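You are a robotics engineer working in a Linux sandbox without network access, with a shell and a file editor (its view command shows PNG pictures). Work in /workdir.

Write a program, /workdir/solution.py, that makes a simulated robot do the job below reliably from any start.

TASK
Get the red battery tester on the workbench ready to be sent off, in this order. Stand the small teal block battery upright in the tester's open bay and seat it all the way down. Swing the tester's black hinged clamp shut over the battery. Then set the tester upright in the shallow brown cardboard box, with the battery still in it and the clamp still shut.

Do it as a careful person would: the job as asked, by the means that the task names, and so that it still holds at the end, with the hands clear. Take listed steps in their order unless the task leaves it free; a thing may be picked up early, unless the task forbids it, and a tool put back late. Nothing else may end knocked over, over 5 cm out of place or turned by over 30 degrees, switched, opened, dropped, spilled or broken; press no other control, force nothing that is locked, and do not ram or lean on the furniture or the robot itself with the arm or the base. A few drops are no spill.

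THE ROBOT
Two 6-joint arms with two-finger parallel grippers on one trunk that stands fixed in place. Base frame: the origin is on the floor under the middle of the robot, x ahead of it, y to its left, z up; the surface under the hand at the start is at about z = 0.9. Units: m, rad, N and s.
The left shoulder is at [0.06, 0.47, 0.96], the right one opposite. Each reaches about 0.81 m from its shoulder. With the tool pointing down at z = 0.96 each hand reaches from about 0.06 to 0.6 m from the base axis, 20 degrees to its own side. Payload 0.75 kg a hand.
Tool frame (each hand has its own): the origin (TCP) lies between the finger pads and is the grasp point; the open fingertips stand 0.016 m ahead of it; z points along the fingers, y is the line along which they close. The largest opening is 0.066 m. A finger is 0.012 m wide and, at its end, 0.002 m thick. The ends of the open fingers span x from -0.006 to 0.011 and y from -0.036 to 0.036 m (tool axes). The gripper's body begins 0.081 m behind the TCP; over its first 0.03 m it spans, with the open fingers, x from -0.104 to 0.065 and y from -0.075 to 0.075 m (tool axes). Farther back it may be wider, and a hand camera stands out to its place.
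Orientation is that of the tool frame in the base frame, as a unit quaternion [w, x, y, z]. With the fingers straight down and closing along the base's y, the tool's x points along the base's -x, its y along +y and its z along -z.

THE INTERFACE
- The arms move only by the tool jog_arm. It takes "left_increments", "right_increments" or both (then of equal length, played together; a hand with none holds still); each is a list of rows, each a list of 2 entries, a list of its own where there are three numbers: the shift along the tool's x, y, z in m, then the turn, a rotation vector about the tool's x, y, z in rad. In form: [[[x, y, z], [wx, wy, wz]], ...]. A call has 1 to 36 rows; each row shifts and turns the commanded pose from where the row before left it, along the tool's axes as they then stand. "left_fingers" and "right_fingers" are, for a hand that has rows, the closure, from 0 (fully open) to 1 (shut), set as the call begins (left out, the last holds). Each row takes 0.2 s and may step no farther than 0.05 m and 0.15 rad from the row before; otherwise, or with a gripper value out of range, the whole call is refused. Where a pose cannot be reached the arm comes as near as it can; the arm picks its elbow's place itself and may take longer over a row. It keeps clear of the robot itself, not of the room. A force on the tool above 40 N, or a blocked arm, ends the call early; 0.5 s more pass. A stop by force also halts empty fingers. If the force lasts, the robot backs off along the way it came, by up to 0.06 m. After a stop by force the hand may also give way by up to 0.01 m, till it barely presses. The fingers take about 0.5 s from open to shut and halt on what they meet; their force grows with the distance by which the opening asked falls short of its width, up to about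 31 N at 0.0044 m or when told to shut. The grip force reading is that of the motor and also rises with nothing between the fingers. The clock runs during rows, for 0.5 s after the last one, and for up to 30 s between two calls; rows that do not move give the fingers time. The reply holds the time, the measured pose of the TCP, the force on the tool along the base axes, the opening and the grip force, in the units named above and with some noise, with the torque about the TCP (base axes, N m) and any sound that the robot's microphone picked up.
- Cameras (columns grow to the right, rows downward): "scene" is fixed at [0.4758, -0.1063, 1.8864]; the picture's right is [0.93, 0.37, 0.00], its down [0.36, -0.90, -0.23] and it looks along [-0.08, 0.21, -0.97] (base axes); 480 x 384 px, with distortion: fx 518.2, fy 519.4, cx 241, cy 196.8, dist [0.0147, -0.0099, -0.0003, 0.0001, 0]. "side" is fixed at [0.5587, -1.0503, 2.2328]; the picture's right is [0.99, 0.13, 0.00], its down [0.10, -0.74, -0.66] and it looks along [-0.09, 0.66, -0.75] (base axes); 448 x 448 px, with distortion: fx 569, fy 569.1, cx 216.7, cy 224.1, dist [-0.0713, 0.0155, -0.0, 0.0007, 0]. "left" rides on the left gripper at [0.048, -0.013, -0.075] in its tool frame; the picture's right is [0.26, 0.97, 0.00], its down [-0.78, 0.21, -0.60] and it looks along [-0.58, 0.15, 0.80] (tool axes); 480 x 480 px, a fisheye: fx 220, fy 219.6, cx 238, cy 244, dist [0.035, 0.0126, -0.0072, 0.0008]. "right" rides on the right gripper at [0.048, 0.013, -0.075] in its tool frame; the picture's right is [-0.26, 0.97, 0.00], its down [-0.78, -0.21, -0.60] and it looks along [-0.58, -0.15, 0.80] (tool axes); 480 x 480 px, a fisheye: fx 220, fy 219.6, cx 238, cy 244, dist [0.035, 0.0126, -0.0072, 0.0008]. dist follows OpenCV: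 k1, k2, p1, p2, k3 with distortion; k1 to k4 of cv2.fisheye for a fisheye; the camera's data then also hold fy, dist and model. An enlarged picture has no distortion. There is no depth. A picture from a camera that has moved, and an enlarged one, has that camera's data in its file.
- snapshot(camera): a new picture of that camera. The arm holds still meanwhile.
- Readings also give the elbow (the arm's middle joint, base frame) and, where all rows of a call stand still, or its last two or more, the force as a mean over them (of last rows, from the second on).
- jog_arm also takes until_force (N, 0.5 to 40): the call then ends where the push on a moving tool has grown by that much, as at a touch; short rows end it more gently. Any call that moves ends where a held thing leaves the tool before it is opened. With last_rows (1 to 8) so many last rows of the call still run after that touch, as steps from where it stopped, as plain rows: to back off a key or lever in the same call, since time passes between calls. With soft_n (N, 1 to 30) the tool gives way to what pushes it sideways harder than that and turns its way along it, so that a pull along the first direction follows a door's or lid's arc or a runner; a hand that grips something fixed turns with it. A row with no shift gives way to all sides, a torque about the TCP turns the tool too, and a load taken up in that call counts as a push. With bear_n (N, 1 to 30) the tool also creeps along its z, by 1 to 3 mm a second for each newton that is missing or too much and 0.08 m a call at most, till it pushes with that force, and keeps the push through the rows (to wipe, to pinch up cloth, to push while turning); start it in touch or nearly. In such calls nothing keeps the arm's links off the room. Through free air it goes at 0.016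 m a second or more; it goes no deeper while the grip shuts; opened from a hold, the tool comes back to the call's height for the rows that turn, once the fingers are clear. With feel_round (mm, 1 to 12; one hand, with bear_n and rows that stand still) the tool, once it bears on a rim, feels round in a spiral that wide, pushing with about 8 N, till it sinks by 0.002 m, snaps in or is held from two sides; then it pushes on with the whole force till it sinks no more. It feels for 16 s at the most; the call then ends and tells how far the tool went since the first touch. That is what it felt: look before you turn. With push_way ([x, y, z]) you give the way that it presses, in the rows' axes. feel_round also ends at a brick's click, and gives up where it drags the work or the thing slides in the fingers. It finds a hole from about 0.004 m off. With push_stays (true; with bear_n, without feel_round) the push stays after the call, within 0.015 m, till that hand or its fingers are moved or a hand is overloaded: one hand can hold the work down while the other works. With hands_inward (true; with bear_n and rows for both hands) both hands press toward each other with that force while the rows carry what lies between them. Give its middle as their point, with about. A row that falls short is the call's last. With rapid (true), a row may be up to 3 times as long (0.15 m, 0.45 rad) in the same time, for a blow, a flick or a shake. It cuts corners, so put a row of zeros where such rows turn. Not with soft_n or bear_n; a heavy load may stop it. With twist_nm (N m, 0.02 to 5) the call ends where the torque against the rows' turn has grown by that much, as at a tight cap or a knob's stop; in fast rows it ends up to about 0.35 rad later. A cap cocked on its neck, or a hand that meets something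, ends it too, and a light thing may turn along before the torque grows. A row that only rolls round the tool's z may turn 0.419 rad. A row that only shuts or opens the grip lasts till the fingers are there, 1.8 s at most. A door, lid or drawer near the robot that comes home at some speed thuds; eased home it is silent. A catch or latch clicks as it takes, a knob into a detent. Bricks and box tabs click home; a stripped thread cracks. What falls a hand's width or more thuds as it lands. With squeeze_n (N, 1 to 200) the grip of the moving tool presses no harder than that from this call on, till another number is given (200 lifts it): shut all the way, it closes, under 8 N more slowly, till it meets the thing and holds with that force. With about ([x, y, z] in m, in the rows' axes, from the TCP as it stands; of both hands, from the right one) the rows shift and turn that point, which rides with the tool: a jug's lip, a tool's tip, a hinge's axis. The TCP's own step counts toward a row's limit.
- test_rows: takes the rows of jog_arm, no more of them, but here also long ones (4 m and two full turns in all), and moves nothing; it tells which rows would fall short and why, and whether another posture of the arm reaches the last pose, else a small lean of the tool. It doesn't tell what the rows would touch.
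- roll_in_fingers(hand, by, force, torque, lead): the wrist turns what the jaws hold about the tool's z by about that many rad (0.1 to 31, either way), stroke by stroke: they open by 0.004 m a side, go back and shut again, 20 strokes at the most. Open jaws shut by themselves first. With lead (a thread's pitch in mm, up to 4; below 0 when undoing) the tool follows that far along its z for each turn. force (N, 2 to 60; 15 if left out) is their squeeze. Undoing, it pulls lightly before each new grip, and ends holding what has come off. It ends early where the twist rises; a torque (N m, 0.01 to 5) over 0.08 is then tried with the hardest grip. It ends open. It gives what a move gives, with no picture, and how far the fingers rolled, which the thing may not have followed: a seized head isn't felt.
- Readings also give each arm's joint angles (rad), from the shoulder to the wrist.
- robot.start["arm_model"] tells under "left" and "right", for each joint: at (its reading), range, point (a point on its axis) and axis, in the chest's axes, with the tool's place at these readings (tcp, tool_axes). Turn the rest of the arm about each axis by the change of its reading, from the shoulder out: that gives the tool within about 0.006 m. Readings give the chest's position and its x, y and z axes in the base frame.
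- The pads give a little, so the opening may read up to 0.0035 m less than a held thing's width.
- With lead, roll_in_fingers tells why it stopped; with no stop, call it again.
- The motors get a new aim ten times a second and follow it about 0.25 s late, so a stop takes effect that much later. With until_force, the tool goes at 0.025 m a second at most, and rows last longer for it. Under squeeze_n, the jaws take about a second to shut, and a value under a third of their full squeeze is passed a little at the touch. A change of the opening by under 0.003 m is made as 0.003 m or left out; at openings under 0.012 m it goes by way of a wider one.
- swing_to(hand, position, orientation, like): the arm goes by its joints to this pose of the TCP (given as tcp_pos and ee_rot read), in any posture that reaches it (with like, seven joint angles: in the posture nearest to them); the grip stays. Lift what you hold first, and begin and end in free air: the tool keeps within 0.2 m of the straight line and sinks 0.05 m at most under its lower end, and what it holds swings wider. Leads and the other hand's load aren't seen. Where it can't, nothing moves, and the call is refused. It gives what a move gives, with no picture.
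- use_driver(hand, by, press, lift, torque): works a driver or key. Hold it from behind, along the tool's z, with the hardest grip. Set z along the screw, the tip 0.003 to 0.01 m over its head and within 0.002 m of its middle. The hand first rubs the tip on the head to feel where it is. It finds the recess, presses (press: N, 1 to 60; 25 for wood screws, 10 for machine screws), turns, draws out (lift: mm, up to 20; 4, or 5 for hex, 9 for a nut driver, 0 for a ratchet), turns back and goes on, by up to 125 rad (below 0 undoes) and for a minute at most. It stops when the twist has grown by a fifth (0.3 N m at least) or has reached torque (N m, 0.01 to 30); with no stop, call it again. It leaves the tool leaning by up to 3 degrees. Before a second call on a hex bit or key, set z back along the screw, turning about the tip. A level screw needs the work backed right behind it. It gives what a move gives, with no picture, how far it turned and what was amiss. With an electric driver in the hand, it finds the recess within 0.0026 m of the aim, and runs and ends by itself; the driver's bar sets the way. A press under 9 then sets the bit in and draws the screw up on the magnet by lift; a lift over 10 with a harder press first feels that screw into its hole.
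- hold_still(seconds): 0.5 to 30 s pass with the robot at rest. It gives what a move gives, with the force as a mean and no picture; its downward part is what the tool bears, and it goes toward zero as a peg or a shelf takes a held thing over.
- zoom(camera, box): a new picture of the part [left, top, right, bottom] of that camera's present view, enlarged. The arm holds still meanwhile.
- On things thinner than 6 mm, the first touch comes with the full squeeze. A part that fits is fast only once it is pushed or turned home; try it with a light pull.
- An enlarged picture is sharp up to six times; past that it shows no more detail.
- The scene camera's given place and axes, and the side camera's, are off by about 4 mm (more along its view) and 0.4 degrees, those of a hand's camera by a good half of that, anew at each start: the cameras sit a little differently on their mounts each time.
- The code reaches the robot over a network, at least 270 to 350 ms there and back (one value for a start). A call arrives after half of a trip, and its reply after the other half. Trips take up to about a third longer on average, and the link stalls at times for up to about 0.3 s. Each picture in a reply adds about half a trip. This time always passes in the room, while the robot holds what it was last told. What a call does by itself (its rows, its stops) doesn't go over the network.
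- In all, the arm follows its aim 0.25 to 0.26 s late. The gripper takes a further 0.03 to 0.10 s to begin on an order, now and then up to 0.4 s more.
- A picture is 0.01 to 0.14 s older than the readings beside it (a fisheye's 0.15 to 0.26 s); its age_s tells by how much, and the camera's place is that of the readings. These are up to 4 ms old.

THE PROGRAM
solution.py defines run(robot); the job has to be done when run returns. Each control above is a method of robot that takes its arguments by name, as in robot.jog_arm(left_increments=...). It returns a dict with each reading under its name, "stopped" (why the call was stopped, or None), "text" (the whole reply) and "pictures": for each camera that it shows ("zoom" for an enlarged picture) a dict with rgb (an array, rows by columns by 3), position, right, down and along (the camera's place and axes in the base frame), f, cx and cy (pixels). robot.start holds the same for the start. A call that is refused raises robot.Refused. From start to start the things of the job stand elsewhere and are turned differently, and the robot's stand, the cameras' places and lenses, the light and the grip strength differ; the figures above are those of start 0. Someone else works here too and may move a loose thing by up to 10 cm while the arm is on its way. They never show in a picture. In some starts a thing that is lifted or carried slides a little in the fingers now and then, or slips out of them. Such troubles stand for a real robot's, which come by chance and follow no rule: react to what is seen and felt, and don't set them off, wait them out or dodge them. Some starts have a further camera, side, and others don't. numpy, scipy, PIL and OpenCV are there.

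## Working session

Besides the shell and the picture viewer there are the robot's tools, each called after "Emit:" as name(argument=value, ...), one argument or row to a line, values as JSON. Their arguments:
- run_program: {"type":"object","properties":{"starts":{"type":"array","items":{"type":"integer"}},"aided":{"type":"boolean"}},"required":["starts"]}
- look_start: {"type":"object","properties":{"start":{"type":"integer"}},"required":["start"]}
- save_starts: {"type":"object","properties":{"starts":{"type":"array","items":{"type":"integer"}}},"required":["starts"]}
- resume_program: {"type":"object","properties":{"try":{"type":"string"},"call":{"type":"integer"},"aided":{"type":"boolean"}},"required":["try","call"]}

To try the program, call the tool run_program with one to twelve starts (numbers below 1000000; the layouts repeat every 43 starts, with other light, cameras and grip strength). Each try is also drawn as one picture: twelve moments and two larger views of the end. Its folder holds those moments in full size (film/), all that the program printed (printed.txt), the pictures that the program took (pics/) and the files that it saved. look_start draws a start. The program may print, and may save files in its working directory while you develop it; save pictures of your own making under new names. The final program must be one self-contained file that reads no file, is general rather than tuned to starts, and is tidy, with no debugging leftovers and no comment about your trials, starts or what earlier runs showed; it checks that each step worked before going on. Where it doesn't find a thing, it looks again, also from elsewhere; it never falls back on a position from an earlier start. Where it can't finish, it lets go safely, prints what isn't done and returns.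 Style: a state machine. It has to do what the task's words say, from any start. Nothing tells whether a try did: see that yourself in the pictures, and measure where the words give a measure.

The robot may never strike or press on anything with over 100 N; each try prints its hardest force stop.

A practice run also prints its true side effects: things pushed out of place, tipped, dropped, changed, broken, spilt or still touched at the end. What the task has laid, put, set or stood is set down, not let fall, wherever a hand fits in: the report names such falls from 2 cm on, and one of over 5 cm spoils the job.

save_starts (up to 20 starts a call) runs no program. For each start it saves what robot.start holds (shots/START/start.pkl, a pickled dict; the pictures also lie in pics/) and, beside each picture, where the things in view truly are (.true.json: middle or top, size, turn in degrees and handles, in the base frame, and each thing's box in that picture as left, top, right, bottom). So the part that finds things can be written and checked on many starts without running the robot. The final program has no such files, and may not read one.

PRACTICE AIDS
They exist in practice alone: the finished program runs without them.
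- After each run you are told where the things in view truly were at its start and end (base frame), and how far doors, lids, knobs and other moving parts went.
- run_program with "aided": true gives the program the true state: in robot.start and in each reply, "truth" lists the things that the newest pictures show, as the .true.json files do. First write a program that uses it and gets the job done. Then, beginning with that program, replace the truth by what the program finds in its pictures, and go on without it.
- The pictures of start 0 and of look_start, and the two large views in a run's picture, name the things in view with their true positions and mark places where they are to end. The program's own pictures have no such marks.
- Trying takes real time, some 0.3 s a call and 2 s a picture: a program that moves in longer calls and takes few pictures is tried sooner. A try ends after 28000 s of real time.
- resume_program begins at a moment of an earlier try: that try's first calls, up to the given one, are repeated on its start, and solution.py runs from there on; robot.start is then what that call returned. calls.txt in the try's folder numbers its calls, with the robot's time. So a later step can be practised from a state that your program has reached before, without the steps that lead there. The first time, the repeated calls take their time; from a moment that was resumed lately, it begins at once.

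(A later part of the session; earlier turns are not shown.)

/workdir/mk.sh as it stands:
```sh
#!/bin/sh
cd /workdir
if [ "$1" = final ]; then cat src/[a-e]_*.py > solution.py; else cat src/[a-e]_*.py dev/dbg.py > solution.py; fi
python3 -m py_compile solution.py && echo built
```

```bash
cd /workdir && cat src/d_plan.py
```

```text
# ---------------------------------------------------------------- keeping clear

def skin(cuboid, spacing):
    """Points spread over a cuboid's surface."""
    axes = [np.linspace(low, high, int((high - low) / spacing) + 2) for low, high in cuboid.T]
    points = np.stack(np.meshgrid(*axes), -1).reshape(-1, 3)
    return points[(np.isclose(points, cuboid[0]) | np.isclose(points, cuboid[1])).any(1)]


GRIPPER_BLOCKS = [block(-22, 24, -76, 76, -103, -75), block(24, 65, -27, 1, -94, -71),
                  block(-114, -50, -24, 24, -142, -95), block(-40, 32, -40, 40, -135, -86),
                  block(-33, 33, -33, 33, -230, -135)]
GRIPPER_BODY = np.vstack([skin(part, spacing * MM) for part, spacing in zip(GRIPPER_BLOCKS, (16, 14, 18, 25, 40))])
BENCH_TOP = (pose(EYE, (0.6, 0, BENCH)), block(-400, 400, -900, 900, -100, 0))
HOPELESS = 50.0
CARRY = 0.082


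@functools.lru_cache(maxsize=None)
def gripper_points(opening):
    slices = finger_slices(opening)
    slices = np.concatenate([slices, (slices[:, :, :2] + slices[:, :, 2:]) / 2], 2)
    between = [slices[:, :-1] * (1 - share) + slices[:, 1:] * share for share in (0, 1 / 3, 2 / 3)]
    return np.vstack([np.reshape(between, (-1, 3)), GRIPPER_BODY])


def skin_of(solids):
    return np.vstack([apply(T, skin(cuboid, 16 * MM)) for T, cuboid in solids])


def clearance(poses, points, solids):
    """For each pose, the least distance of the points that it carries from the solids; negative inside."""
    poses = np.reshape(poses, (-1, 4, 4))
    least, extent = np.full(len(poses), 0.06), np.linalg.norm(points, axis=1).max()
    for T, cuboid in solids:
        local, half = shifted(inverse(T), -cuboid.mean(0)) @ poses, (cuboid[1] - cuboid[0]) / 2
        near = np.linalg.norm(np.maximum(abs(local[:, :3, 3]) - half, 0), axis=1) < extent + least
        beyond = abs(local[near, :3, :3] @ points.T + local[near, :3, 3:]) - half[:, None]
        gaps = np.sqrt((np.maximum(beyond, 0) ** 2).sum(1)) + np.minimum(beyond.max(1), 0)
        least[near] = np.minimum(least[near], gaps.min(1))
    return least


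def shortfall_cost(have, wanted, least):
    return (np.maximum(wanted - have, 0) / (10 * MM)) ** 2 + HOPELESS * (have < least)


def gap_cost(gap):
    return shortfall_cost(gap, 24 * MM, 6 * MM)


# ---------------------------------------------------------------- ways to do each step

def tip_at(point, heading, tilt):
    """The tool's pose with its fingertips at the point."""
    axes = tool_axes(heading, tilt)
    return pose(axes, point - axes @ TIP)


def backed(T, distance):
    return shifted(T, -distance * T[:3, 2])


class Way:
    """One way to do a step: the tool's poses in the frame of the thing it works on, and its cost."""

    def __init__(self, poses, opening, cost, width=0.0):
        self.poses, self.opening, self.cost, self.width = np.array(poses), opening, cost, width

    def gap(self, frame, solids):
        return clearance(frame @ self.poses, gripper_points(self.opening), solids).min()


def grip_way(grip, opening, cost, width):
    return Way([backed(grip, 0.05), backed(grip, 0.022), grip], opening, cost, width)


def views(point, distance, cost_of):
    """Ways to look at a point; cost_of rates the heading and the tilt."""
    return [Way([backed(tip_at(point, heading, tilt), distance)], WIDEST, cost_of(heading, tilt))
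            for heading in np.arange(0, 360, 20) * DEG for tilt in np.array([5, 20, 35, 50]) * DEG]


def tester_grips(clamp):
    """Grips across the bay's collar, or across the collar and the post."""
    ways = []
    for (x, y, heading, cost), tilt in itertools.product(
            ((34, 20, 90, 0.0), (34, 23, -90, 0.3), (33, 29, 0, 1.0), (34, 29, 180, 1.2)), np.arange(0, 56, 5) * DEG):
        grip = tip_at(np.array([x, y, 33.5 + 6 * np.sin(tilt)]) * MM, heading * DEG, tilt)
        way = grip_way(grip, 56 * MM if heading % 180 else 53 * MM, cost + (tilt / (50 * DEG)) ** 2, 40.5 * MM)
        if way.gap(HERE, [(HERE, BUTTON)]) > 4 * MM and way.gap(HERE, clamp_solids(clamp)) > 3 * MM:
            ways.append(way)
    return ways


def battery_grip(heading, tilt, depth=19 * MM):
    """A grip in the battery's frame; a heading along its y takes it by the narrow faces."""
    grip = tip_at(np.array([0, 0, BATTERY[1, 2] - depth]) + rot_z(heading)[:, 0] * MM * np.sin(tilt), heading, tilt)
    width = 2 * abs(grip[:3, 1]) @ BATTERY[1]
    return grip_way(grip, round(width + 24 * MM, 3), 0.0, width)


def insertion_way(grip, width, cost=0.0):
    """Brings the battery, held with this grip, over the bay and down into it, and draws back."""
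    seated = shifted(grip, SEAT)
    above = shifted(seated, 0.026 * UP)
    front = shifted(above, np.cross(grip[:3, 1], UP) * -0.03 + 0.012 * UP)
    return Way([front, above, seated, backed(seated, 0.045)], round(width + 8 * MM, 3), cost, width)


def insertions():
    ways = []
    for heading, tilts, depth, cost in ((90, range(0, 51, 5), 19, 0.0), (0, range(30, 51, 5), 13, 2.0),
                                        (180, range(30, 51, 5), 13, 2.5)):
        for tilt in np.array(tilts) * DEG:
            take = battery_grip(heading * DEG, tilt, depth * MM)
            ways.append(insertion_way(take.poses[-1], take.width, cost + ((tilt - 20 * DEG) / (30 * DEG)) ** 2))
            ways[-1].take = take
    return ways


def clamp_pushes():
    """Ways to lay the inside of one open finger behind the clamp and draw it along its arc."""
    ways = []
    for side, skew, tilt in itertools.product((1, -1), np.arange(-40, 41, 20) * DEG, np.arange(15, 61, 15) * DEG):
        axes = tool_axes(np.arctan2(np.sin(skew), side * np.cos(skew)), tilt)
        pad = TIP + [0, side * WIDEST / 2, -12 * MM]
        lead = 4 * MM + 9 * MM * abs(np.tan(skew))
        spots = [apply(clamp_frame(angle * DEG), [0, -50 * MM, 0]) + [0, lead + extra * MM, 0]
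                 for angle, extra in ((115, 20), (115, 0), (100, 0), (85, 0), (70, 0), (55, 0), (42, 0))]
        poses = [pose(axes, spot - axes @ pad) for spot in spots]
        way = Way([backed(poses[0], 0.05)] + poses + [backed(poses[-1], 0.05)], WIDEST,
                  (skew / (35 * DEG)) ** 2 + (tilt / (40 * DEG) - 1) ** 2)
        if (Way(way.poses[:2], WIDEST, 0).gap(HERE, tester_solids(HERE, CLAMP_OPEN)) > 5 * MM
                and way.gap(HERE, tester_solids(HERE, 0.0)) > 8 * MM):
            ways.append(way)
    return ways


# ---------------------------------------------------------------- planning

class Scene:
    """What is known of the things on the bench."""

    def __init__(self):
        self.tester = self.battery = self.box = None
        self.clamp, self.loaded = CLAMP_OPEN, False
        self.others = []

    @property
    def shut(self):
        return self.clamp < 9 * DEG

    def in_box(self, points, margin=0.0):
        return self.box is not None and (abs(apply(inverse(self.box), points)[..., :2]) < BOX[1, :2] - margin).all()

    def floor_under(self, T):
        return BENCH + BOX_FLOOR * self.in_box(T[:3, 3])

    def shape(self, name, T=HERE):
        if name == "battery":
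            return [(T, BATTERY)]
        return tester_solids(T, self.clamp) + [(T, BATTERY + SEAT)] * self.loaded

    def solids(self, *leave_out):
        solids = self.others + ([] if self.box is None else box_solids(self.box))
        for name, T in (("tester", self.tester), ("battery", None if self.loaded else self.battery)):
            if T is not None and name not in leave_out:
                solids = solids + self.shape(name, T)
        return solids


class Planner:
    """Chooses among the ways by what the arm reaches and what stands about."""

    def __init__(self, hand, scene):
        self.hand, self.scene = hand, scene
        self.insertions, self.pushes = insertions(), clamp_pushes()
        self.shut_grips, self.open_grips = tester_grips(0.0), tester_grips(CLAMP_OPEN)
        self.battery_grips = [battery_grip(heading * DEG, tilt * DEG)
                              for heading in (0, 90, 180, 270) for tilt in range(-135, 136, 15)]
        self.tester_views = views(np.array([15, 20, 45]) * MM, 0.16,
                                  lambda heading, tilt: 3 * max(-np.sin(heading), 0) ** 4 + (tilt / 0.4 - 1) ** 2)
        self.battery_views = views(np.zeros(3), 0.12, lambda heading, tilt: (wrap(heading) / 1.5) ** 2 + tilt)
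        self.box_views = views(np.zeros(3), 0.36, lambda heading, tilt: wrap(heading) ** 2 + (tilt / 0.6 - 1) ** 2)

    def pose_costs(self, poses):
        """The cost of tool poses by the arm's reach and by how low the gripper's body comes."""
        body = np.vstack([corners(part) for part in GRIPPER_BLOCKS[:3]])
        lowest = (poses[..., 2, :3] @ body.T).min(-1) + poses[..., 2, 3] - BENCH
        awkward = (poses[..., 2, 2] > -np.cos(62 * DEG)) | (abs(poses[..., 2, 1]) > 0.3)
        return (shortfall_cost(self.hand.room(poses), 28 * MM, 6 * MM)
                + shortfall_cost(lowest, 35 * MM, 10 * MM) + 2 * HOPELESS * awkward)

    def costs(self, ways, frames):
        """For each frame and way, its cost without regard to what stands about."""
        poses = np.reshape(frames, (-1, 1, 1, 4, 4)) @ np.array([way.poses for way in ways])
        return self.pose_costs(poses).max(-1) + [way.cost for way in ways]

    def full_costs(self, ways, frame, solids):
        return self.costs(ways, frame)[0] + [gap_cost(way.gap(frame, solids)) for way in ways]

    def best(self, ways, frame, solids, extra=0.0):
        """The cheapest way, with its cost."""
        costs = self.costs(ways, frame)[0] + extra
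        choice, least = None, np.inf
        for index in np.argsort(costs):
            if costs[index] >= least:
                break
            cost = costs[index] + gap_cost(ways[index].gap(frame, solids))
            if cost < least:
                choice, least = ways[index], cost
        return choice, least

    def facing(self, point):
        """A frame at the point with its x pointing away from the shoulder."""
        return pose(rot_z(self.hand.reach.bearing(point)), point)

    def resting_place(self, way):
        """The best place in the box for the tester when it is held in this way, with its cost."""
        box, yaws = self.scene.box, np.arange(0, 360, 10) * DEG
        spots, costs = [], []
        for yaw, margins in itertools.product(yaws, itertools.product((0.016, 0.025, 0.04, 0.06), repeat=2)):
            room = BOX[1, :2] - BOX_WALL - abs(rot_z(yaw)[:2, :2]) @ CASE[1, :2] - margins
            T = flat_pose(0, 0, yaw, BOX_FLOOR)
            spots += [shifted(T, [*(room * signs), 0]) for signs in itertools.product((-1, 1), repeat=2)]
            costs += [sum((max(0.04 - margin, 0) / 0.018) ** 2 for margin in margins)] * 4
        spots = box @ np.array(spots)
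        raised = np.array([way.poses[0], way.poses[-1], shifted(way.poses[-1], CARRY * UP)])
        costs = costs + self.pose_costs(spots[:, None] @ raised).max(-1)
        choice, least, solids = None, np.inf, box_solids(box) + self.scene.others
        for index in np.argsort(costs)[:100]:
            if costs[index] >= least:
                break
            cost = costs[index] + gap_cost(way.gap(spots[index], solids))
            if cost < least:
                choice, least = spots[index], cost
        return choice, least

    def boxing_costs(self):
        return np.array([self.resting_place(way)[1] for way in self.shut_grips])

    def taking_costs(self):
        return self.full_costs([way.take for way in self.insertions], self.scene.battery, self.scene.solids("battery"))

    def tester_steps(self):
        """For each step still to be done on the tester, its ways and what each of them entails elsewhere."""
        steps = [(self.shut_grips, self.boxing_costs())]
        if not self.scene.shut:
            steps.append((self.pushes, 0.0))
        if not self.scene.loaded:
            steps.append((self.insertions, np.minimum(self.taking_costs(), 4.0)))
        return steps

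    def battery_steps(self):
        inserting = self.full_costs(self.insertions, self.scene.tester, self.scene.solids("tester", "battery"))
        return [([way.take for way in self.insertions], inserting - inserting.min())]

    def outlook(self, steps, frame, solids):
        return sum(self.best(ways, frame, solids, extra)[1] for ways, extra in steps)

    def shift(self, name, grips, steps, rests, limit):
        """The best way to put a thing elsewhere on the bench before these steps: grip and place, or None."""
        now, solids = getattr(self.scene, name), self.scene.solids(name)
        taking = self.full_costs(grips, now, solids)
        grips, taking = [way for way, cost in zip(grips, taking) if cost < HOPELESS], taking[taking < HOPELESS]
        places = np.array([flat_pose(now[0, 3] + dx, now[1, 3] + dy, yaw) @ rest for rest in rests
                           for yaw in np.arange(0, 360, 15) * DEG
                           for dx, dy in itertools.product(np.arange(-6, 7) * 0.03, repeat=2)])
        points = skin_of(self.scene.shape(name))
        edge = 0.04 + abs(points[:, 0]).max()
        places = places[on_bench(places[:, 0, 3] - edge, places[:, 1, 3]) & (places[:, 0, 3] < 0.68)
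                        & (self.hand.reach.distance(places[:, :3, 3]) < 0.62)]
        places = places[np.array([not self.scene.in_box(T[:3, 3]) for T in places], bool)]
        costs = shortfall_cost(clearance(places, points, solids), 35 * MM, 12 * MM)
        places, costs = places[costs < HOPELESS], costs[costs < HOPELESS]
        if not grips or not len(places):
            return None
        turns = np.arccos(np.clip((np.trace(now[:3, :3].T @ places[:, :3, :3], 0, 1, 2) - 1) / 2, -1, 1))
        costs += np.linalg.norm(places[:, :3, 3] - now[:3, 3], axis=1) / 0.15 + (turns / 2) ** 2
        rough = costs + (self.costs(grips, places) + taking).min(1)
        rough += sum((self.costs(ways, places) + extra).min(1) for ways, extra in steps)
        choice = None
        for index in np.argsort(rough)[:60]:
            if rough[index] >= limit:
                break
            grip, cost = self.best(grips, places[index], solids, taking)
            cost += costs[index] + self.outlook(steps, places[index], solids)
            if cost < limit:
                choice, limit = (grip, places[index]), cost
        return choice

    def route(self, goal, points, solids, margin=25 * MM):
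        """Poses through which the hand, with these points riding on it, gets to the goal most safely."""
        start, reach = self.hand.pose, self.hand.reach

        def over(T, height, pull):
            rise = max(BENCH + height - apply(T, points)[:, 2].min(), 0)
            return shifted(T, rise * UP - min(pull, rise) * rot_z(reach.bearing(T[:3, 3]))[:, 0])

        options = [[goal]] + [[over(start, height, pull), over(goal, height, pull), goal]
                              for height in (0.02, 0.05, CARRY + 0.005, 0.13, 0.175) for pull in (0, 0.03, 0.08)]
        options += [[backed(start, 0.05), over(backed(start, 0.05), height, pull), over(goal, height, pull), goal]
                    for height in (0.11, 0.175) for pull in (0, 0.05)]
        rated = []
        for vias in options:
            poses = [start]
            for T in vias:
                poses += reach.path(poses[-1], T, 0.015, 0.12)
            poses = np.array(poses)
            gaps, rooms = clearance(poses, points, solids), self.hand.room(poses)
            along = np.r_[0, np.cumsum(np.linalg.norm(np.diff(poses[:, :3, 3], axis=0), axis=1))]
            wanted = np.minimum(margin, np.minimum(gaps[0] + 0.4 * along, gaps[-1] + 0.4 * (along[-1] - along)))
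            cost = (4 * shortfall_cost(gaps, wanted, np.minimum(wanted - 8 * MM, 3 * MM)).max()
                    + shortfall_cost(rooms, 12 * MM, min(rooms[0], rooms[-1], 3 * MM) - MM).max() + along[-1] / 0.2)
            rated.append((cost, vias))
        cost, vias = min(rated, key=lambda item: item[0])
        if cost >= HOPELESS:
            raise Trouble("no clear way for the hand")
        return vias
```

```bash
cd /workdir && cat src/e_job.py
```

```text
# ---------------------------------------------------------------- the job

class State(enum.Enum):
    CLEAR_RIGHT_ARM = enum.auto()
    SURVEY = enum.auto()
    INSPECT = enum.auto()
    DECIDE = enum.auto()
    SHIFT = enum.auto()
    TAKE_BATTERY = enum.auto()
    SEAT_BATTERY = enum.auto()
    SHUT_CLAMP = enum.auto()
    TAKE_TESTER = enum.auto()
    BOX_TESTER = enum.auto()
    LET_GO = enum.auto()
    WITHDRAW = enum.auto()
    END = enum.auto()


class Load:
    """The thing in the fingers: how it was gripped, where it stood and its pose in the tool frame."""

    def __init__(self, name, way, origin, held):
        self.name, self.way, self.origin, self.held = name, way, origin, held


class Job:
    """The state machine. Each state is the method of its name and returns the next state."""

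    MOST_TROUBLES = 12
    MOST_SHIFTS = 8

    def __init__(self, robot):
        self.robot, self.hand, self.scene = robot, Hand(robot), Scene()
        self.planner = Planner(self.hand, self.scene)
        self.load = self.plan = self.boxed = None
        self.troubles, self.shifts = [], 0

    def run(self):
        state = State.CLEAR_RIGHT_ARM
        while state is not State.END:
            try:
                state = getattr(self, state.name.lower())()
            except (Trouble, self.robot.Refused) as trouble:
                self.troubles.append(str(trouble))
                print(f"{state.name}: {trouble}")
                state = State.END if state is State.WITHDRAW else State.LET_GO
        print("Not done: " + "; ".join(self.left_to_do()) if self.left_to_do() else "Done.")

    def left_to_do(self):
        steps = (("seating the battery in the bay", self.scene.loaded), ("shutting the clamp", self.scene.shut),
                 ("setting the tester in the box", self.boxed))
        return [step for step, done in steps if not done]

    # ------------------------------------------------------------ states

    def clear_right_arm(self):
        """The left hand does the work, so the right one waits in front of its own shoulder."""
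        spot = self.hand.reach.shoulder * [1, -1, 1] + [0.23, 0, 0.21]
        if np.linalg.norm(spot - self.robot.start["right_tcp_pos"]) > 0.08:
            self.robot.swing_to(hand="right", position=spot.tolist(), orientation=[0, 0, 1, 0],
                                like=list(self.robot.start["right_joint angles"]))
        return State.SURVEY

    def survey(self):
        """Finds the tester, the box, the battery and whatever else stands about."""
        hand, scene = self.hand, self.scene
        self.travel(self.lookout(len(self.troubles)), WIDEST)
        fixed = [self.snapshot(camera) for camera in ("scene", "side") if camera in self.robot.start["pictures"]]
        wide = [hand.look()]
        fits = [search_tester(picture) for picture in fixed + wide]
        fit = max(filter(None, fits), key=lambda found: found.share * min(found.count, 120), default=None)
        if fit is None or fit.share < 0.4:
            raise Trouble("the tester was not found")
        scene.tester, scene.battery = self.upright(fit.pose), None
        self.face(self.planner.tester_views, scene.tester)
        fit = self.see_tester(0.05)
        if fits[0] is not None and fits[0].share > 0.7 and gap_between(fits[0].pose, scene.tester)[0] < 0.03:
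            scene.tester = self.upright(fits[0].pose)
            hand.correct_by(fit.picture, fit.seen, scene.tester)
        wide[0].place = hand.corrected(wide[0].reading) @ hand.mount
        wide.append(hand.look())
        self.inspect_here()
        self.face(self.planner.box_views, self.planner.facing(search_box(fixed[:1] + wide)[0][:3, 3]))
        wide.append(hand.look())
        scene.box, score = search_box(fixed[:1] + wide)
        if score < 0.25:
            raise Trouble("the box was not found")
        scene.tester = self.upright(scene.tester)
        if not scene.loaded:
            self.find_battery(battery_spots(fixed[:1] + wide))
            wide.append(hand.look())
        scene.others = []
        scene.others = find_obstacles(fixed[:1] + wide, scene.solids())
        self.note_boxed()
        return State.DECIDE

    def inspect(self):
        self.face(self.planner.tester_views, self.scene.tester)
        self.inspect_here()
        self.note_boxed()
        if not self.scene.loaded and self.scene.battery is None:
            raise Trouble("the battery is not seated in the bay")
        return State.DECIDE

    def decide(self):
        """Chooses the next step, and first turns or shifts a thing that stands awkwardly for the arm."""
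        scene, planner = self.scene, self.planner
        if not self.left_to_do():
            return State.WITHDRAW
        if not scene.loaded and scene.clamp < 100 * DEG:
            raise Trouble("the clamp is not open")
        grips = planner.shut_grips if scene.shut else planner.open_grips
        if self.plan_shift("tester", grips, planner.tester_steps(), [HERE]):
            return State.SHIFT
        if scene.loaded:
            return State.TAKE_TESTER if scene.shut else State.SHUT_CLAMP
        if self.plan_shift("battery", planner.battery_grips, planner.battery_steps(), [HERE]):
            return State.SHIFT
        return State.TAKE_BATTERY

    def shift(self):
        name, grip, place = self.plan
        self.shifts += 1
        self.take(name, grip)
        self.put(place)
        if name == "tester":
            return State.INSPECT
        self.find_battery([place[:2, 3]])
        return State.DECIDE

    def take_battery(self):
        self.plan = self.choose(self.planner.insertions, self.scene.tester, self.scene.solids("tester", "battery"),
                                self.planner.taking_costs())
        self.take("battery", self.plan.take)
        return State.SEAT_BATTERY

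    def seat_battery(self):
        """Steers the battery over the bay by what the hand's camera shows of both, and lowers it home."""
        hand, scene, load = self.hand, self.scene, self.load

        def way():
            return insertion_way(inverse(load.held), load.way.width)

        self.travel(scene.tester @ way().poses[0])
        self.see_both(0.03)
        for height, within in ((26 * MM, 2.5 * MM), (18 * MM, 1.3 * MM)):
            for _ in range(5):
                target = shifted(scene.tester @ way().poses[2], height * UP)
                if hand.is_at(target, within):
                    break
                hand.settle(target, within, 3)
                self.see_both(0.015)
            else:
                raise Trouble("the battery could not be brought over the bay")
        self.lower(scene.tester @ way().poses[2])
        self.release(way().opening)
        scene.battery, scene.loaded = None, True
        return State.INSPECT

    def shut_clamp(self):
        hand, scene = self.hand, self.scene
        way = self.choose(self.planner.pushes, scene.tester, scene.solids("tester"))
        self.travel(scene.tester @ way.poses[0], way.opening)
        self.see_tester(0.03)
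        hand.settle(scene.tester @ way.poses[1], 2.5 * MM)
        for part in (way.poses[2:4], way.poses[4:6], way.poses[6:-1]):
            hand.move(*(scene.tester @ part), step=5 * MM)
        hand.move(shifted(scene.tester @ way.poses[-1], 0.015 * UP))
        scene.clamp = 0.0
        return State.INSPECT

    def take_tester(self):
        self.take("tester", self.choose(self.planner.shut_grips, self.scene.tester, self.scene.solids("tester"),
                                        self.planner.boxing_costs()))
        return State.BOX_TESTER

    def box_tester(self):
        place, cost = self.planner.resting_place(self.load.way)
        if cost >= HOPELESS:
            raise Trouble("no place in the box is within reach")
        self.put(place)
        return State.INSPECT

    def let_go(self):
        """After trouble: sets down what is still held, where it came from, and draws back."""
        load = self.load
        if load is not None and self.holding() and self.troubles[-3:].count(self.troubles[-1]) < 3:
            self.put(load.origin)
        elif load is not None:
            self.release(load.way.opening)
        return State.SURVEY if len(self.troubles) < self.MOST_TROUBLES else State.WITHDRAW

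    def withdraw(self):
        self.travel(self.lookout(0))
        return State.END

    # ------------------------------------------------------------ choosing

    def choose(self, ways, frame, solids, extra=0.0):
        way, cost = self.planner.best(ways, frame, solids, extra)
        if cost >= HOPELESS:
            raise Trouble("no way to do the step from here")
        return way

    def plan_shift(self, name, grips, steps, rests):
        cost = self.planner.outlook(steps, getattr(self.scene, name), self.scene.solids(name))
        found = self.shifts < self.MOST_SHIFTS and cost > 6 and self.planner.shift(name, grips, steps, rests, cost - 3)
        if found:
            self.plan = (name, *found)
        return bool(found)

    def lookout(self, turn):
        """One of a few poses high over the bench's front edge."""
        bearing = (-0.85, -0.6, -1.05)[turn % 3]
        return pose(tool_axes(bearing + 0.5, 0.2), self.hand.reach.shoulder + rot_z(bearing) @ [0.37, 0, 0.22])

    # ------------------------------------------------------------ seeing

    def snapshot(self, camera):
        return Picture(self.robot.snapshot(camera=camera)["pictures"][camera])

    def upright(self, T):
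        return flat_pose(*T[:2, 3], yaw_of(T), self.scene.floor_under(T))

    def face(self, ways, frame):
        self.travel(frame @ self.planner.best(ways, frame, self.scene.solids())[0].poses[0], WIDEST)

    def on_tester(self):
        """What may hide the tester's edges, in its frame."""
        return self.scene.shape("tester")[4:]

    def see_tester(self, may_move, picture=None, in_front=()):
        """Measures the standing tester with the hand's camera, and the hand's lean by it."""
        scene = self.scene
        picture = picture or self.hand.look(apply(scene.tester, np.vstack([corners(CASE), corners(POST)])))
        in_front = self.on_tester() + list(in_front)
        fit = fit_tester(picture, scene.tester, in_front)
        if fit.share < 0.75:
            fit = max(filter(None, (fit, search_tester(picture, in_front))), key=lambda found: found.share)
        if fit.share < 0.58 or fit.count < 50 or lean_of(fit.pose) > 10 * DEG:
            raise Trouble("the tester is not seen standing where it was")
        distance, angle = gap_between(self.upright(fit.pose), scene.tester)
        self.hand.level_by(picture, fit.seen, scene.floor_under(fit.pose))
        scene.tester = self.upright(fit.pose)
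        if distance > may_move or angle > may_move / 0.1:
            raise Trouble("the tester has moved")
        return fit

    def inspect_here(self):
        """Measures the clamp's angle and whether the battery stands on the floor of the bay."""
        scene = self.scene
        sweep = [apply(clamp_frame(angle), corners(CLAMP_TAB)) for angle in (0, 1, CLAMP_OPEN)]
        picture = self.hand.look(apply(scene.tester, np.vstack([corners(CASE)] + sweep)))
        fit = self.see_tester(0.06, picture)
        angle, agreement = clamp_angle(picture, fit.seen)
        if agreement < 0.35:
            raise Trouble("the clamp is not seen well")
        scene.clamp = max(angle, 0.0)
        seat = shifted(HERE, SEAT)
        in_front = [(inverse(seat) @ T, part) for T, part in tester_solids(HERE, angle)]
        points = unhidden(skin(BATTERY + [[0, 0, 0.016], [0, 0, 0]], 3 * MM), inverse(fit.seen @ seat)[:3, 3], in_front)
        teal = picture.sample(picture.teal().astype(float), picture.pixels(apply(scene.tester @ seat, points)))
        scene.loaded = bool(teal.sum() > 0.25 * len(points))
        if scene.loaded and not scene.shut:
            battery = fit_battery(picture, scene.tester @ seat, in_front, (3, 3, 8, 5, 5, 8))
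            standing = inverse(scene.tester @ seat) @ battery.pose
            if battery.share < 0.5 or standing[2, 3] > 4 * MM or lean_of(standing) > 10 * DEG:
                raise Trouble("the battery is not seated")

    def note_boxed(self):
        self.boxed = self.scene.in_box(apply(self.scene.tester, corners(CASE)), -3 * MM)

    def find_battery(self, spots):
        """Looks closely at these places until the battery is found and its plus side told."""
        scene = self.scene
        for spot in list(spots)[:3]:
            scene.battery = flat_pose(*spot, 0)
            frame = self.planner.facing(np.array([*spot, BENCH + 0.02]))
            for turn in (0, 1, -1):
                self.face(self.planner.battery_views, frame @ pose(rot_z(turn)))
                picture = self.hand.look(apply(frame, corners(block(-40, 40, -40, 40, -20, 30))))
                fit = search_battery(picture, spot, scene.floor_under(frame) - BENCH)
                if fit.share < 0.65 or fit.count < 40:
                    break
                found, lead = marked_way_round(fit)
                scene.battery = self.at_rest(found)
                if lead > 0.4 or turn < 0:
                    return
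        scene.battery = None
        raise Trouble("the battery was not found")

    def at_rest(self, T):
        """The nearest pose in which the battery rests on one of its faces."""
        up = T[2, :3] * (abs(T[2, :3]) == abs(T[2, :3]).max())
        axes = rot(np.cross(T[:3, :3] @ unit(up), UP)) @ T[:3, :3]
        T = pose(axes, apply(T, BATTERY.mean(0)) - axes @ BATTERY.mean(0))
        return shifted(T, (self.scene.floor_under(T) - apply(T, corners(BATTERY))[:, 2].min()) * UP)

    def see_battery(self, may_move):
        hand, scene = self.hand, self.scene
        picture = hand.look(apply(scene.battery, corners(grown(BATTERY, 6 * MM))))
        fit = fit_battery(picture, scene.battery, most=12 * MM)
        if fit.share < 0.65 or fit.count < 30 or gap_between(fit.pose, scene.battery)[0] > may_move:
            raise Trouble("the battery is not seen where it was")
        scene.battery = self.at_rest(fit.pose)
        hand.offset[2] += scene.battery[2, 3] - fit.pose[2, 3]

    def see_load(self, picture=None):
        """Measures how the thing sits in the fingers."""
        hand, load = self.hand, self.load
        guess = hand.pose @ load.held
        picture = picture or hand.look(apply(guess, corners(CASE if load.name == "tester" else BATTERY)))
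        if load.name == "tester":
            fit = fit_tester(picture, guess, self.on_tester())
        else:
            fit = fit_battery(picture, guess, spread=(4, 4, 4, 5, 5, 3))
        if not self.holding() or fit.share < 0.5 or fit.count < 20:
            raise Trouble(f"the {load.name} does not sit right in the fingers")
        load.held = inverse(hand.pose) @ fit.pose

    def see_both(self, may_move):
        """Measures the held battery and the tester in one picture."""
        hand, scene = self.hand, self.scene
        battery = hand.pose @ self.load.held
        picture = hand.look(np.vstack([apply(battery, corners(BATTERY)), apply(scene.tester, corners(CASE))]))
        self.see_load(picture)
        picture.cover(apply(inverse(hand.mount) @ self.load.held, corners(grown(BATTERY, 2 * MM))))
        self.see_tester(may_move, picture)

    # ------------------------------------------------------------ moving

    def holding(self):
        return abs(self.hand.opening - self.load.way.width) < 6 * MM and self.hand.reply["left_finger_force"] > 8

    def travel(self, goal, opening=None):
        hand, load = self.hand, self.load
        points = gripper_points(round(max(hand.opening, opening or 0), 3))
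        if load is None:
            hand.move(*self.planner.route(goal, points, self.scene.solids() + [BENCH_TOP]), opening=opening)
            return
        points = np.vstack([points, skin_of(self.scene.shape(load.name, load.held))])
        for T in self.planner.route(goal, points, self.scene.solids(load.name) + [BENCH_TOP]):
            if gap_between(hand.pose, T)[0] > 4 * MM:
                hand.move(T, step=0.02)
                hand.settle(T, 3 * MM, 2)

    def take(self, name, way):
        """Steers the fingers round the thing by sight, grips it and lifts it a little."""
        hand, scene = self.hand, self.scene
        see = self.see_tester if name == "tester" else self.see_battery
        self.travel(getattr(scene, name) @ way.poses[0], way.opening)
        for T, may_move in zip(way.poses[1:], (0.03, 0.01)):
            see(may_move)
            arrived = hand.settle(getattr(scene, name) @ T)
        if not arrived:
            raise Trouble(f"the fingers did not get round the {name}")
        hand.grip(0.0)
        origin = getattr(scene, name)
        self.load = Load(name, way, origin, inverse(hand.pose) @ origin)
        self.see_load()
        hand.settle(shifted(hand.pose, 0.02 * UP), 3 * MM, 3)
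        self.see_load()

    def put(self, place):
        """Carries the load over the place, sets it down and lets go."""
        load = self.load
        self.travel(shifted(place, 0.02 * UP) @ inverse(load.held))
        self.see_load()
        self.hand.settle(shifted(place, 0.01 * UP) @ inverse(load.held), 2.5 * MM)
        self.lower(place @ inverse(load.held))
        setattr(self.scene, load.name, place)
        self.release(load.way.opening)

    def lower(self, target):
        """Lowers the hand to the target and a little more, so that the load bears on what is under it."""
        hand = self.hand
        hand.move(target, step=4 * MM)
        for _ in range(3):
            before = hand.pose[2, 3]
            hand.move(pose(target[:3, :3], [*target[:2, 3], before - 4 * MM]), step=3 * MM)
            if before - hand.pose[2, 3] < MM and hand.pose[2, 3] < target[2, 3] + 2 * MM:
                break
        if hand.pose[2, 3] > target[2, 3] + 5 * MM:
            raise Trouble(f"the {self.load.name} does not go all the way down")

    def release(self, opening):
        hand = self.hand
        self.load = None
        hand.grip(opening)
        hand.move(shifted(backed(hand.pose, 0.05), 0.01 * UP), step=0.01)


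def run(robot):
    Job(robot).run()
```

```bash
cd /workdir && cat dev/dbg.py dev/common.py dev/p1.py
```

```text
import pickle,builtins,time,traceback
np.set_printoptions(precision=4,suppress=True,linewidth=200)
_F=open('dbg.txt','w')
def dprint(*a): builtins.print(*a,file=_F,flush=True)
GOAL=[HERE];LOG=[];J=[None];TR={}
def truth(r): return {t['name']+('_top' if 'top' in t else ''):t for t in r.get('truth',[])}
def nm(w):
    if w is None:return '--'
    T=w.poses[-1];return f"h{np.arctan2(-T[0,1],T[1,1])/DEG:.0f}t{np.arctan2(-T[2,0],-T[2,2])/DEG:.0f}"
def pl(T):return 'None' if T is None else f"({T[0,3]*1e3:.0f},{T[1,3]*1e3:.0f},{T[2,3]*1e3-900:.1f} y{yaw_of(T)/DEG:.0f} l{lean_of(T)/DEG:.1f})"
def v(a,k=1,n=0):return '['+' '.join(f"{x*k:.{n}f}" for x in a)+']'
class Proxy:
    def __init__(s,r): s.r=r;s.start=r.start;s.Refused=r.Refused;s.n=0
    def __getattr__(s,k):
        def f(**kw):
            r=getattr(s.r,k)(**kw);s.n+=1;TR.update(truth(r))
            if k in('jog_arm','swing_to'):
                H=J[0].hand;old=H.reply;H.reply=r;M=H.reading;P=H.pose;H.reply=old
                extra=[l for l in r['text'].split('\n') if not l.startswith(('left_','right_','chest','clock')) and 'joints allow' not in l];o=''
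                tr=truth(r)
                for q in('battery tester','block battery'):
                    if q in tr:o+=f" {q[-6]}{v(np.array(tr[q]['centre'])-[0,0,.9],1e3)}{tr[q]['yaw']:.0f}/{tr[q]['tilt']}"
                if 'battery tester contact clamp' in tr:o+=f" cl{tr['battery tester contact clamp']['now']:.0f}"
                dprint(f"   .{s.n} t{r['clock']:.0f} n{len(kw.get('left_increments',[]))} p{v(P[:3,3]-[0,0,.9],1e3)} e{v(P[:3,3]-GOAL[0][:3,3],1e3)} q{v((H.reach.joints(M)[0]-H.reach.joints(H.aim)[0])[1:3],1e3)} op{r['left_opening']*1e3:.0f}/{r['left_finger_force']:.0f}{o}",r['stopped'] or '',extra or '')
            else: s.last=(s.n,list(r['pictures'].values())[0])
            return r
        return f
_pi=Picture.__init__
def _pinit(s,d):
    _pi(s,d);s.data=d;s.n=J[0].robot.n if J[0] else 0
Picture.__init__=_pinit
def snap(p):return dict(n=p.n,pic={k:x for k,x in p.data.items()},place=p.place.copy(),clear=np.packbits(p.clear),on_hand=p.on_hand,truth=dict(TR))
def wrapf(name,show,keep=None):
    f=globals()[name]
    def g(*a,**k):
        r=f(*a,**k)
        if sys._getframe(1).f_code.co_name not in('<genexpr>','<listcomp>','search_tester','search_battery') or name.startswith('search'):
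            dprint('  ',name,show(r,*a));LOG.append((name,keep(r,*a) if keep else None))
        return r
    globals()[name]=g
import sys
_sf=lambda r,p,*a:'None' if r is None else f"#{p.n} {r.share:.2f} {r.count} {pl(r.pose)}"
_kf=lambda r,p,*a:dict(p=snap(p),seen=r and r.seen,share=r and r.share,args=a,mount=J[0].hand.mount,opening=J[0].hand.opening)
for _n in('fit_tester','fit_battery','search_tester','search_battery'):wrapf(_n,_sf,_kf)
wrapf('clamp_angle',lambda r,*a:f"{r[0]/DEG:.0f} {r[1]:.2f}",lambda r,p,seen:dict(p=snap(p),seen=seen,r=r))
wrapf('marked_way_round',lambda r,*a:f"{pl(r[0])} {r[1]:.2f}")
wrapf('search_box',lambda r,*a:f"{pl(r[0])} {r[1]:.2f}",lambda r,ps,*a:dict(ps=[snap(p) for p in ps],r=r))
wrapf('find_obstacles',lambda r,*a:' '.join(v([*T[:2,3],*c[1]],1e3) for T,c in r),lambda r,ps,known:dict(ps=[snap(p) for p in ps],r=r,known=known))
def wrapm(cls,name,before=None,after=None):
    f=getattr(cls,name)
    def g(s,*a,**k):
        if before:dprint(before(s,*a))
        try:r=f(s,*a,**k)
        except Trouble as t:
            if before and name.upper() in State.__members__:dprint('!!!',t)
            raise
        if after:dprint(after(s,r,*a))
        return r
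    setattr(cls,name,g)
for _s in State:
    if _s.name!='END':wrapm(Job,_s.name.lower(),lambda s,n=_s.name:f"== {n} T{pl(s.scene.tester)} B{pl(s.scene.battery)} cl{s.scene.clamp/DEG:.0f} loaded{s.scene.loaded} skew{v(s.hand.skew,1/DEG,1)} off{v(s.hand.offset,1e3)}")
wrapm(Job,'take',lambda s,n,w:f" take {n} {nm(w)}")
wrapm(Job,'put',lambda s,p:f" put {pl(p)}")
wrapm(Job,'lower',lambda s,p:f" lower {pl(p)}")
wrapm(Job,'choose',None,lambda s,r,*a:f" choose {nm(r)}")
wrapm(Job,'see_load',None,lambda s,r,*a:f"   tip in load {v(apply(inverse(s.load.held),TIP),1e3,1)} turn {v(rot_vector((s.load.way.poses[-1]@s.load.held)[:3,:3]),1/DEG)}")
wrapm(Job,'see_both',None,lambda s,r,*a:f"   foot in bay {pl(shifted(inverse(s.scene.tester)@s.hand.pose@s.load.held,-SEAT+[0,0,.9]))}")
_mv=Hand.move
def _move(s,*t,**k):
    GOAL[0]=t[-1];return _mv(s,*t,**k)
Hand.move=_move
def run(robot):
    J[0]=Job(Proxy(robot))
    try:J[0].run()
    except Exception:
        dprint(traceback.format_exc());raise
    finally:pickle.dump(LOG,open('log.pkl','wb'))
import sys,pickle,glob,json,time,os
for _f in sorted(glob.glob('/workdir/src/[a-e]_*.py')): exec(compile(open(_f).read(),_f,'exec'))
from PIL import Image
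np.set_printoptions(precision=4,suppress=True,linewidth=170)
def meas(r,side='left'):
    q=r[side+'_ee_rot'];return pose(Rotation.from_quat([*q[1:],q[0]]).as_matrix(),r[side+'_tcp_pos'])
def truth(r): return {t['name']+('_top' if 'top' in t else ''):t for t in r['truth']}
def shot(s):
    T={}
    for f in glob.glob(f'/workdir/shots/{s}/pics/*.true.json'):
        for t in json.load(open(f))['things']: T[t['name']+('_top' if 'top' in t else '')]=t
    return pickle.load(open(f'/workdir/shots/{s}/start.pkl','rb')),T
def tpose(t): return flat_pose(*(t.get('centre') or t['top'])[:2],t['yaw']*DEG)
def handpic(data,r,side='left'):
    p=Picture(data);p.cover_fingers(inverse(meas(r,side))@p.place,r[side+'_opening']);return p
def overlay(pic,pts=(),sc=1,mask=True,text=''):
    im=pic.rgb.copy()
    if mask: im[pic.clear==0]=im[pic.clear==0]*.7+[0,0,70]
    im=cv2.resize(np.clip(im,0,255).astype(np.uint8),None,fx=sc,fy=sc,interpolation=cv2.INTER_CUBIC)
    for P in pts:
        for u in pic.project(P):
            if np.all(abs(u)<5000): cv2.circle(im,tuple(np.round((u+.5)*sc-.5).astype(int).tolist()),1,(255,255,0),-1)
    cv2.putText(im,text,(3,14),0,.5,(255,255,255));return im
def grid(ims,cols,out='/workdir/pics/a.png',size=None):
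    if size: ims=[cv2.resize(i,(size,int(size*i.shape[0]/i.shape[1])),interpolation=cv2.INTER_AREA) for i in ims]
    w=max(i.shape[1] for i in ims);h=max(i.shape[0] for i in ims);M=Image.new('RGB',(w*cols,h*((len(ims)+cols-1)//cols)))
    for k,i in enumerate(ims): M.paste(Image.fromarray(i),(w*(k%cols),h*(k//cols)))
    M.save(out)
def loadpic(f):
    d=json.load(open(f.replace('.png','.json')));d=d.get('camera',d) if isinstance(d.get('camera'),dict) else d;d['rgb']=np.array(Image.open(f).convert('RGB'));return Picture(d)
def wire(im,pic,T,cub,sc=1,col=(0,255,255)):
    C=corners(cub);U=(pic.project(apply(T,C))+.5)*sc-.5
    for i in range(8):
        for j in range(i):
            if bin(i^j).count('1')==1:cv2.line(im,tuple(np.round(U[i]*16).astype(int).tolist()),tuple(np.round(U[j]*16).astype(int).tolist()),col,1,cv2.LINE_AA,4)
def logpic(l):
    p=Picture(l['pic']);p.place=l['place'];p.cover_fingers(l['mount'],l['opening']);return p
def unsnap(d):
    p=Picture(d['pic']);p.place=d['place'];p.clear=np.unpackbits(d['clear'])[:p.clear.size].reshape(p.clear.shape);p.on_hand=d['on_hand'];p.n=d['n'];p.truth=d['truth'];return p
def log(run): return pickle.load(open(f'/workdir/runs/{run}/log.pkl','rb'))
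from common import *
class FakeRobot:
    def __init__(s,st): s.start=st
def setup(s):
    st,T=shot(s);H=Hand(FakeRobot(st));S=Scene();S.tester=tpose(T['battery tester']);S.battery=tpose(T['block battery']);S.box=tpose(T['ornament box_top'])
    b=T.get('pool water tester read button');px,py=(b['centre'][0]+.063,b['centre'][1]) if b else (.6,.4)
    S.others=[(flat_pose(px,py,0),block(-94,94,-54,54,0,54)),(flat_pose(px,py,0),block(0,80,-35,35,0,88)),(flat_pose(px+.08,py-.12,0),block(-18,18,-18,18,0,66))]
    return H,S
def nm(w):
    if w is None:return '--'
    T=w.poses[-1];return f"h{np.arctan2(-T[0,1],T[1,1])/DEG:.0f}t{np.arctan2(-T[2,0],-T[2,2])/DEG:.0f}"
def pl(T):return f"({T[0,3]:.2f},{T[1,3]:.2f},{yaw_of(T)/DEG:.0f})"
if __name__=='__main__':
  P=None
  for s in (map(int,sys.argv[1:]) if sys.argv[1:] else range(43)):
    H,S=setup(s);t0=time.time()
    if P is None:
        P=Planner(H,S)
        for k in('pushes','shut_grips','open_grips'):print(k,' '.join(nm(w) for w in getattr(P,k)))
    P.hand,P.scene=H,S;o=f"{s} {pl(S.tester)}"
    for k in range(3):
        steps=P.tester_steps();c=P.outlook(steps,S.tester,S.solids('tester'))
        sh=P.shift('tester',P.open_grips,steps,[HERE],c-3)
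        if sh is None:break
        S.tester=sh[1];o+=f" {c:.0f} SHIFT {nm(sh[0])} {pl(sh[1])}"
    for k in range(2):
        steps=P.battery_steps();c=P.outlook(steps,S.battery,S.solids('battery'))
        sh=P.shift('battery',P.battery_grips,steps,[HERE],c-3)
        if sh is None:break
        S.battery=sh[1];o+=f" {c:.0f} BAT {nm(sh[0])}"
    i,ci=P.best(P.insertions,S.tester,S.solids('tester','battery'),P.taking_costs())
    p,cp=P.best(P.pushes,S.tester,S.solids('tester','battery'))
    l,cl=P.best(P.shut_grips,S.tester,S.solids('tester','battery'),P.boxing_costs())
    print(o,f"ins {nm(i)} {ci:.1f} push {nm(p)} {cp:.1f} lift {nm(l)} {cl:.1f} {time.time()-t0:.0f}s")
```

```bash
cd /workdir && ./mk.sh && ls runs
```

```text
built
004_start0
005_start0
005_start3
006_start0
007_start3
008_start5
008_start6
009_start14
009_start21
009_start3
010_start3
011_start14
011_start3
```

Emit:
run_program(
  starts=[3],
  aided=true,
)

```text
start 3: the program ran to its end; ended at 215 s after 137 calls; force stops 0; side effects: none; picture: runs/012_start3/film.png
truly, at the start (base frame, m): block battery middle [0.39, 0.203, 0.924], turned 133.0 degrees; battery tester bay top [0.554, 0.16, 0.93], turned -174.0 degrees; battery tester contact clamp middle [0.594, 0.164, 1.016], turned to 115.0 degrees (shut 0.0, open 115.0); battery tester middle [0.526, 0.191, 0.939], turned -84.0 degrees; ornament box top [0.5, -0.05, 0.904], turned -180.0 degrees; empty can middle [0.4, -0.45, 0.961], turned -90.0 degrees; battery tester test button middle [0.508, 0.155, 0.938], slid to -0.0 (shut 0.0, open 0.004); pool water tester read button middle [0.537, 0.45, 0.943], slid to -0.0 (shut 0.0, open 0.004); ornament box middle [0.5, -0.05, 0.93], turned -180.0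 degrees
truly, at the end (base frame, m): block battery middle [0.363, -0.022, 0.958], turned -179.0 degrees; battery tester bay top [0.364, -0.022, 0.934], turned 90.0 degrees; battery tester contact clamp middle [0.363, -0.017, 0.988], turned to 1.1 degrees (shut 0.0, open 115.0); battery tester middle [0.397, 0.003, 0.943], turned -180.0 degrees; ornament box top [0.5, -0.05, 0.904], turned 180.0 degrees; empty can middle [0.4, -0.45, 0.961], turned -90.0 degrees; battery tester test button middle [0.363, 0.025, 0.942], slid to -0.0 (shut 0.0, open 0.004); ornament box middle [0.5, -0.05, 0.93], turned 180.0 degrees; pool water tester read button middle [0.537, 0.45, 0.943], slid to -0.0 (shut 0.0, open 0.004)
truly, parts that move: battery tester contact clamp turns from 0 (shut) to 115 (open) degrees: 115 at the start, 1.1 to 115 on the way, 1.1 at the end; battery tester test button slides from 0 (shut) to 4 (open) mm: -0 at the start, -0 to -0 on the way, -0 at the end; pool water tester read button slides from 0 (shut) to 4 (open) mm: -0 at the start, -0 to -0 on the way, -0 at the end; pool water tester light cap turns from 0 (shut) to 110 (open) degrees: -0 at the start, -0 to -0 on the way, -0 at the end; battery drawer slides from 0 (shut) to 400 (open) mm: 0 at the start, 0 to 0 on the way, 0 at the end; pool test drawer slides from 0 (shut) to 400 (open) mm: 0 at the start, 0 to 0 on the way, 0 at the end; date label printer power switch turns from 0 (shut) to 36 (open) degrees: -0 at the start, -0 to -0 on the way, -0 at the end
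INSPECT: the clamp is not seen well
INSPECT: the clamp is not seen well
SURVEY: the clamp is not seen well
SURVEY: the clamp is not seen well
SURVEY: the clamp is not seen well
SURVEY: the clamp is not seen well
SURVEY: the clamp is not seen well
Done.
```

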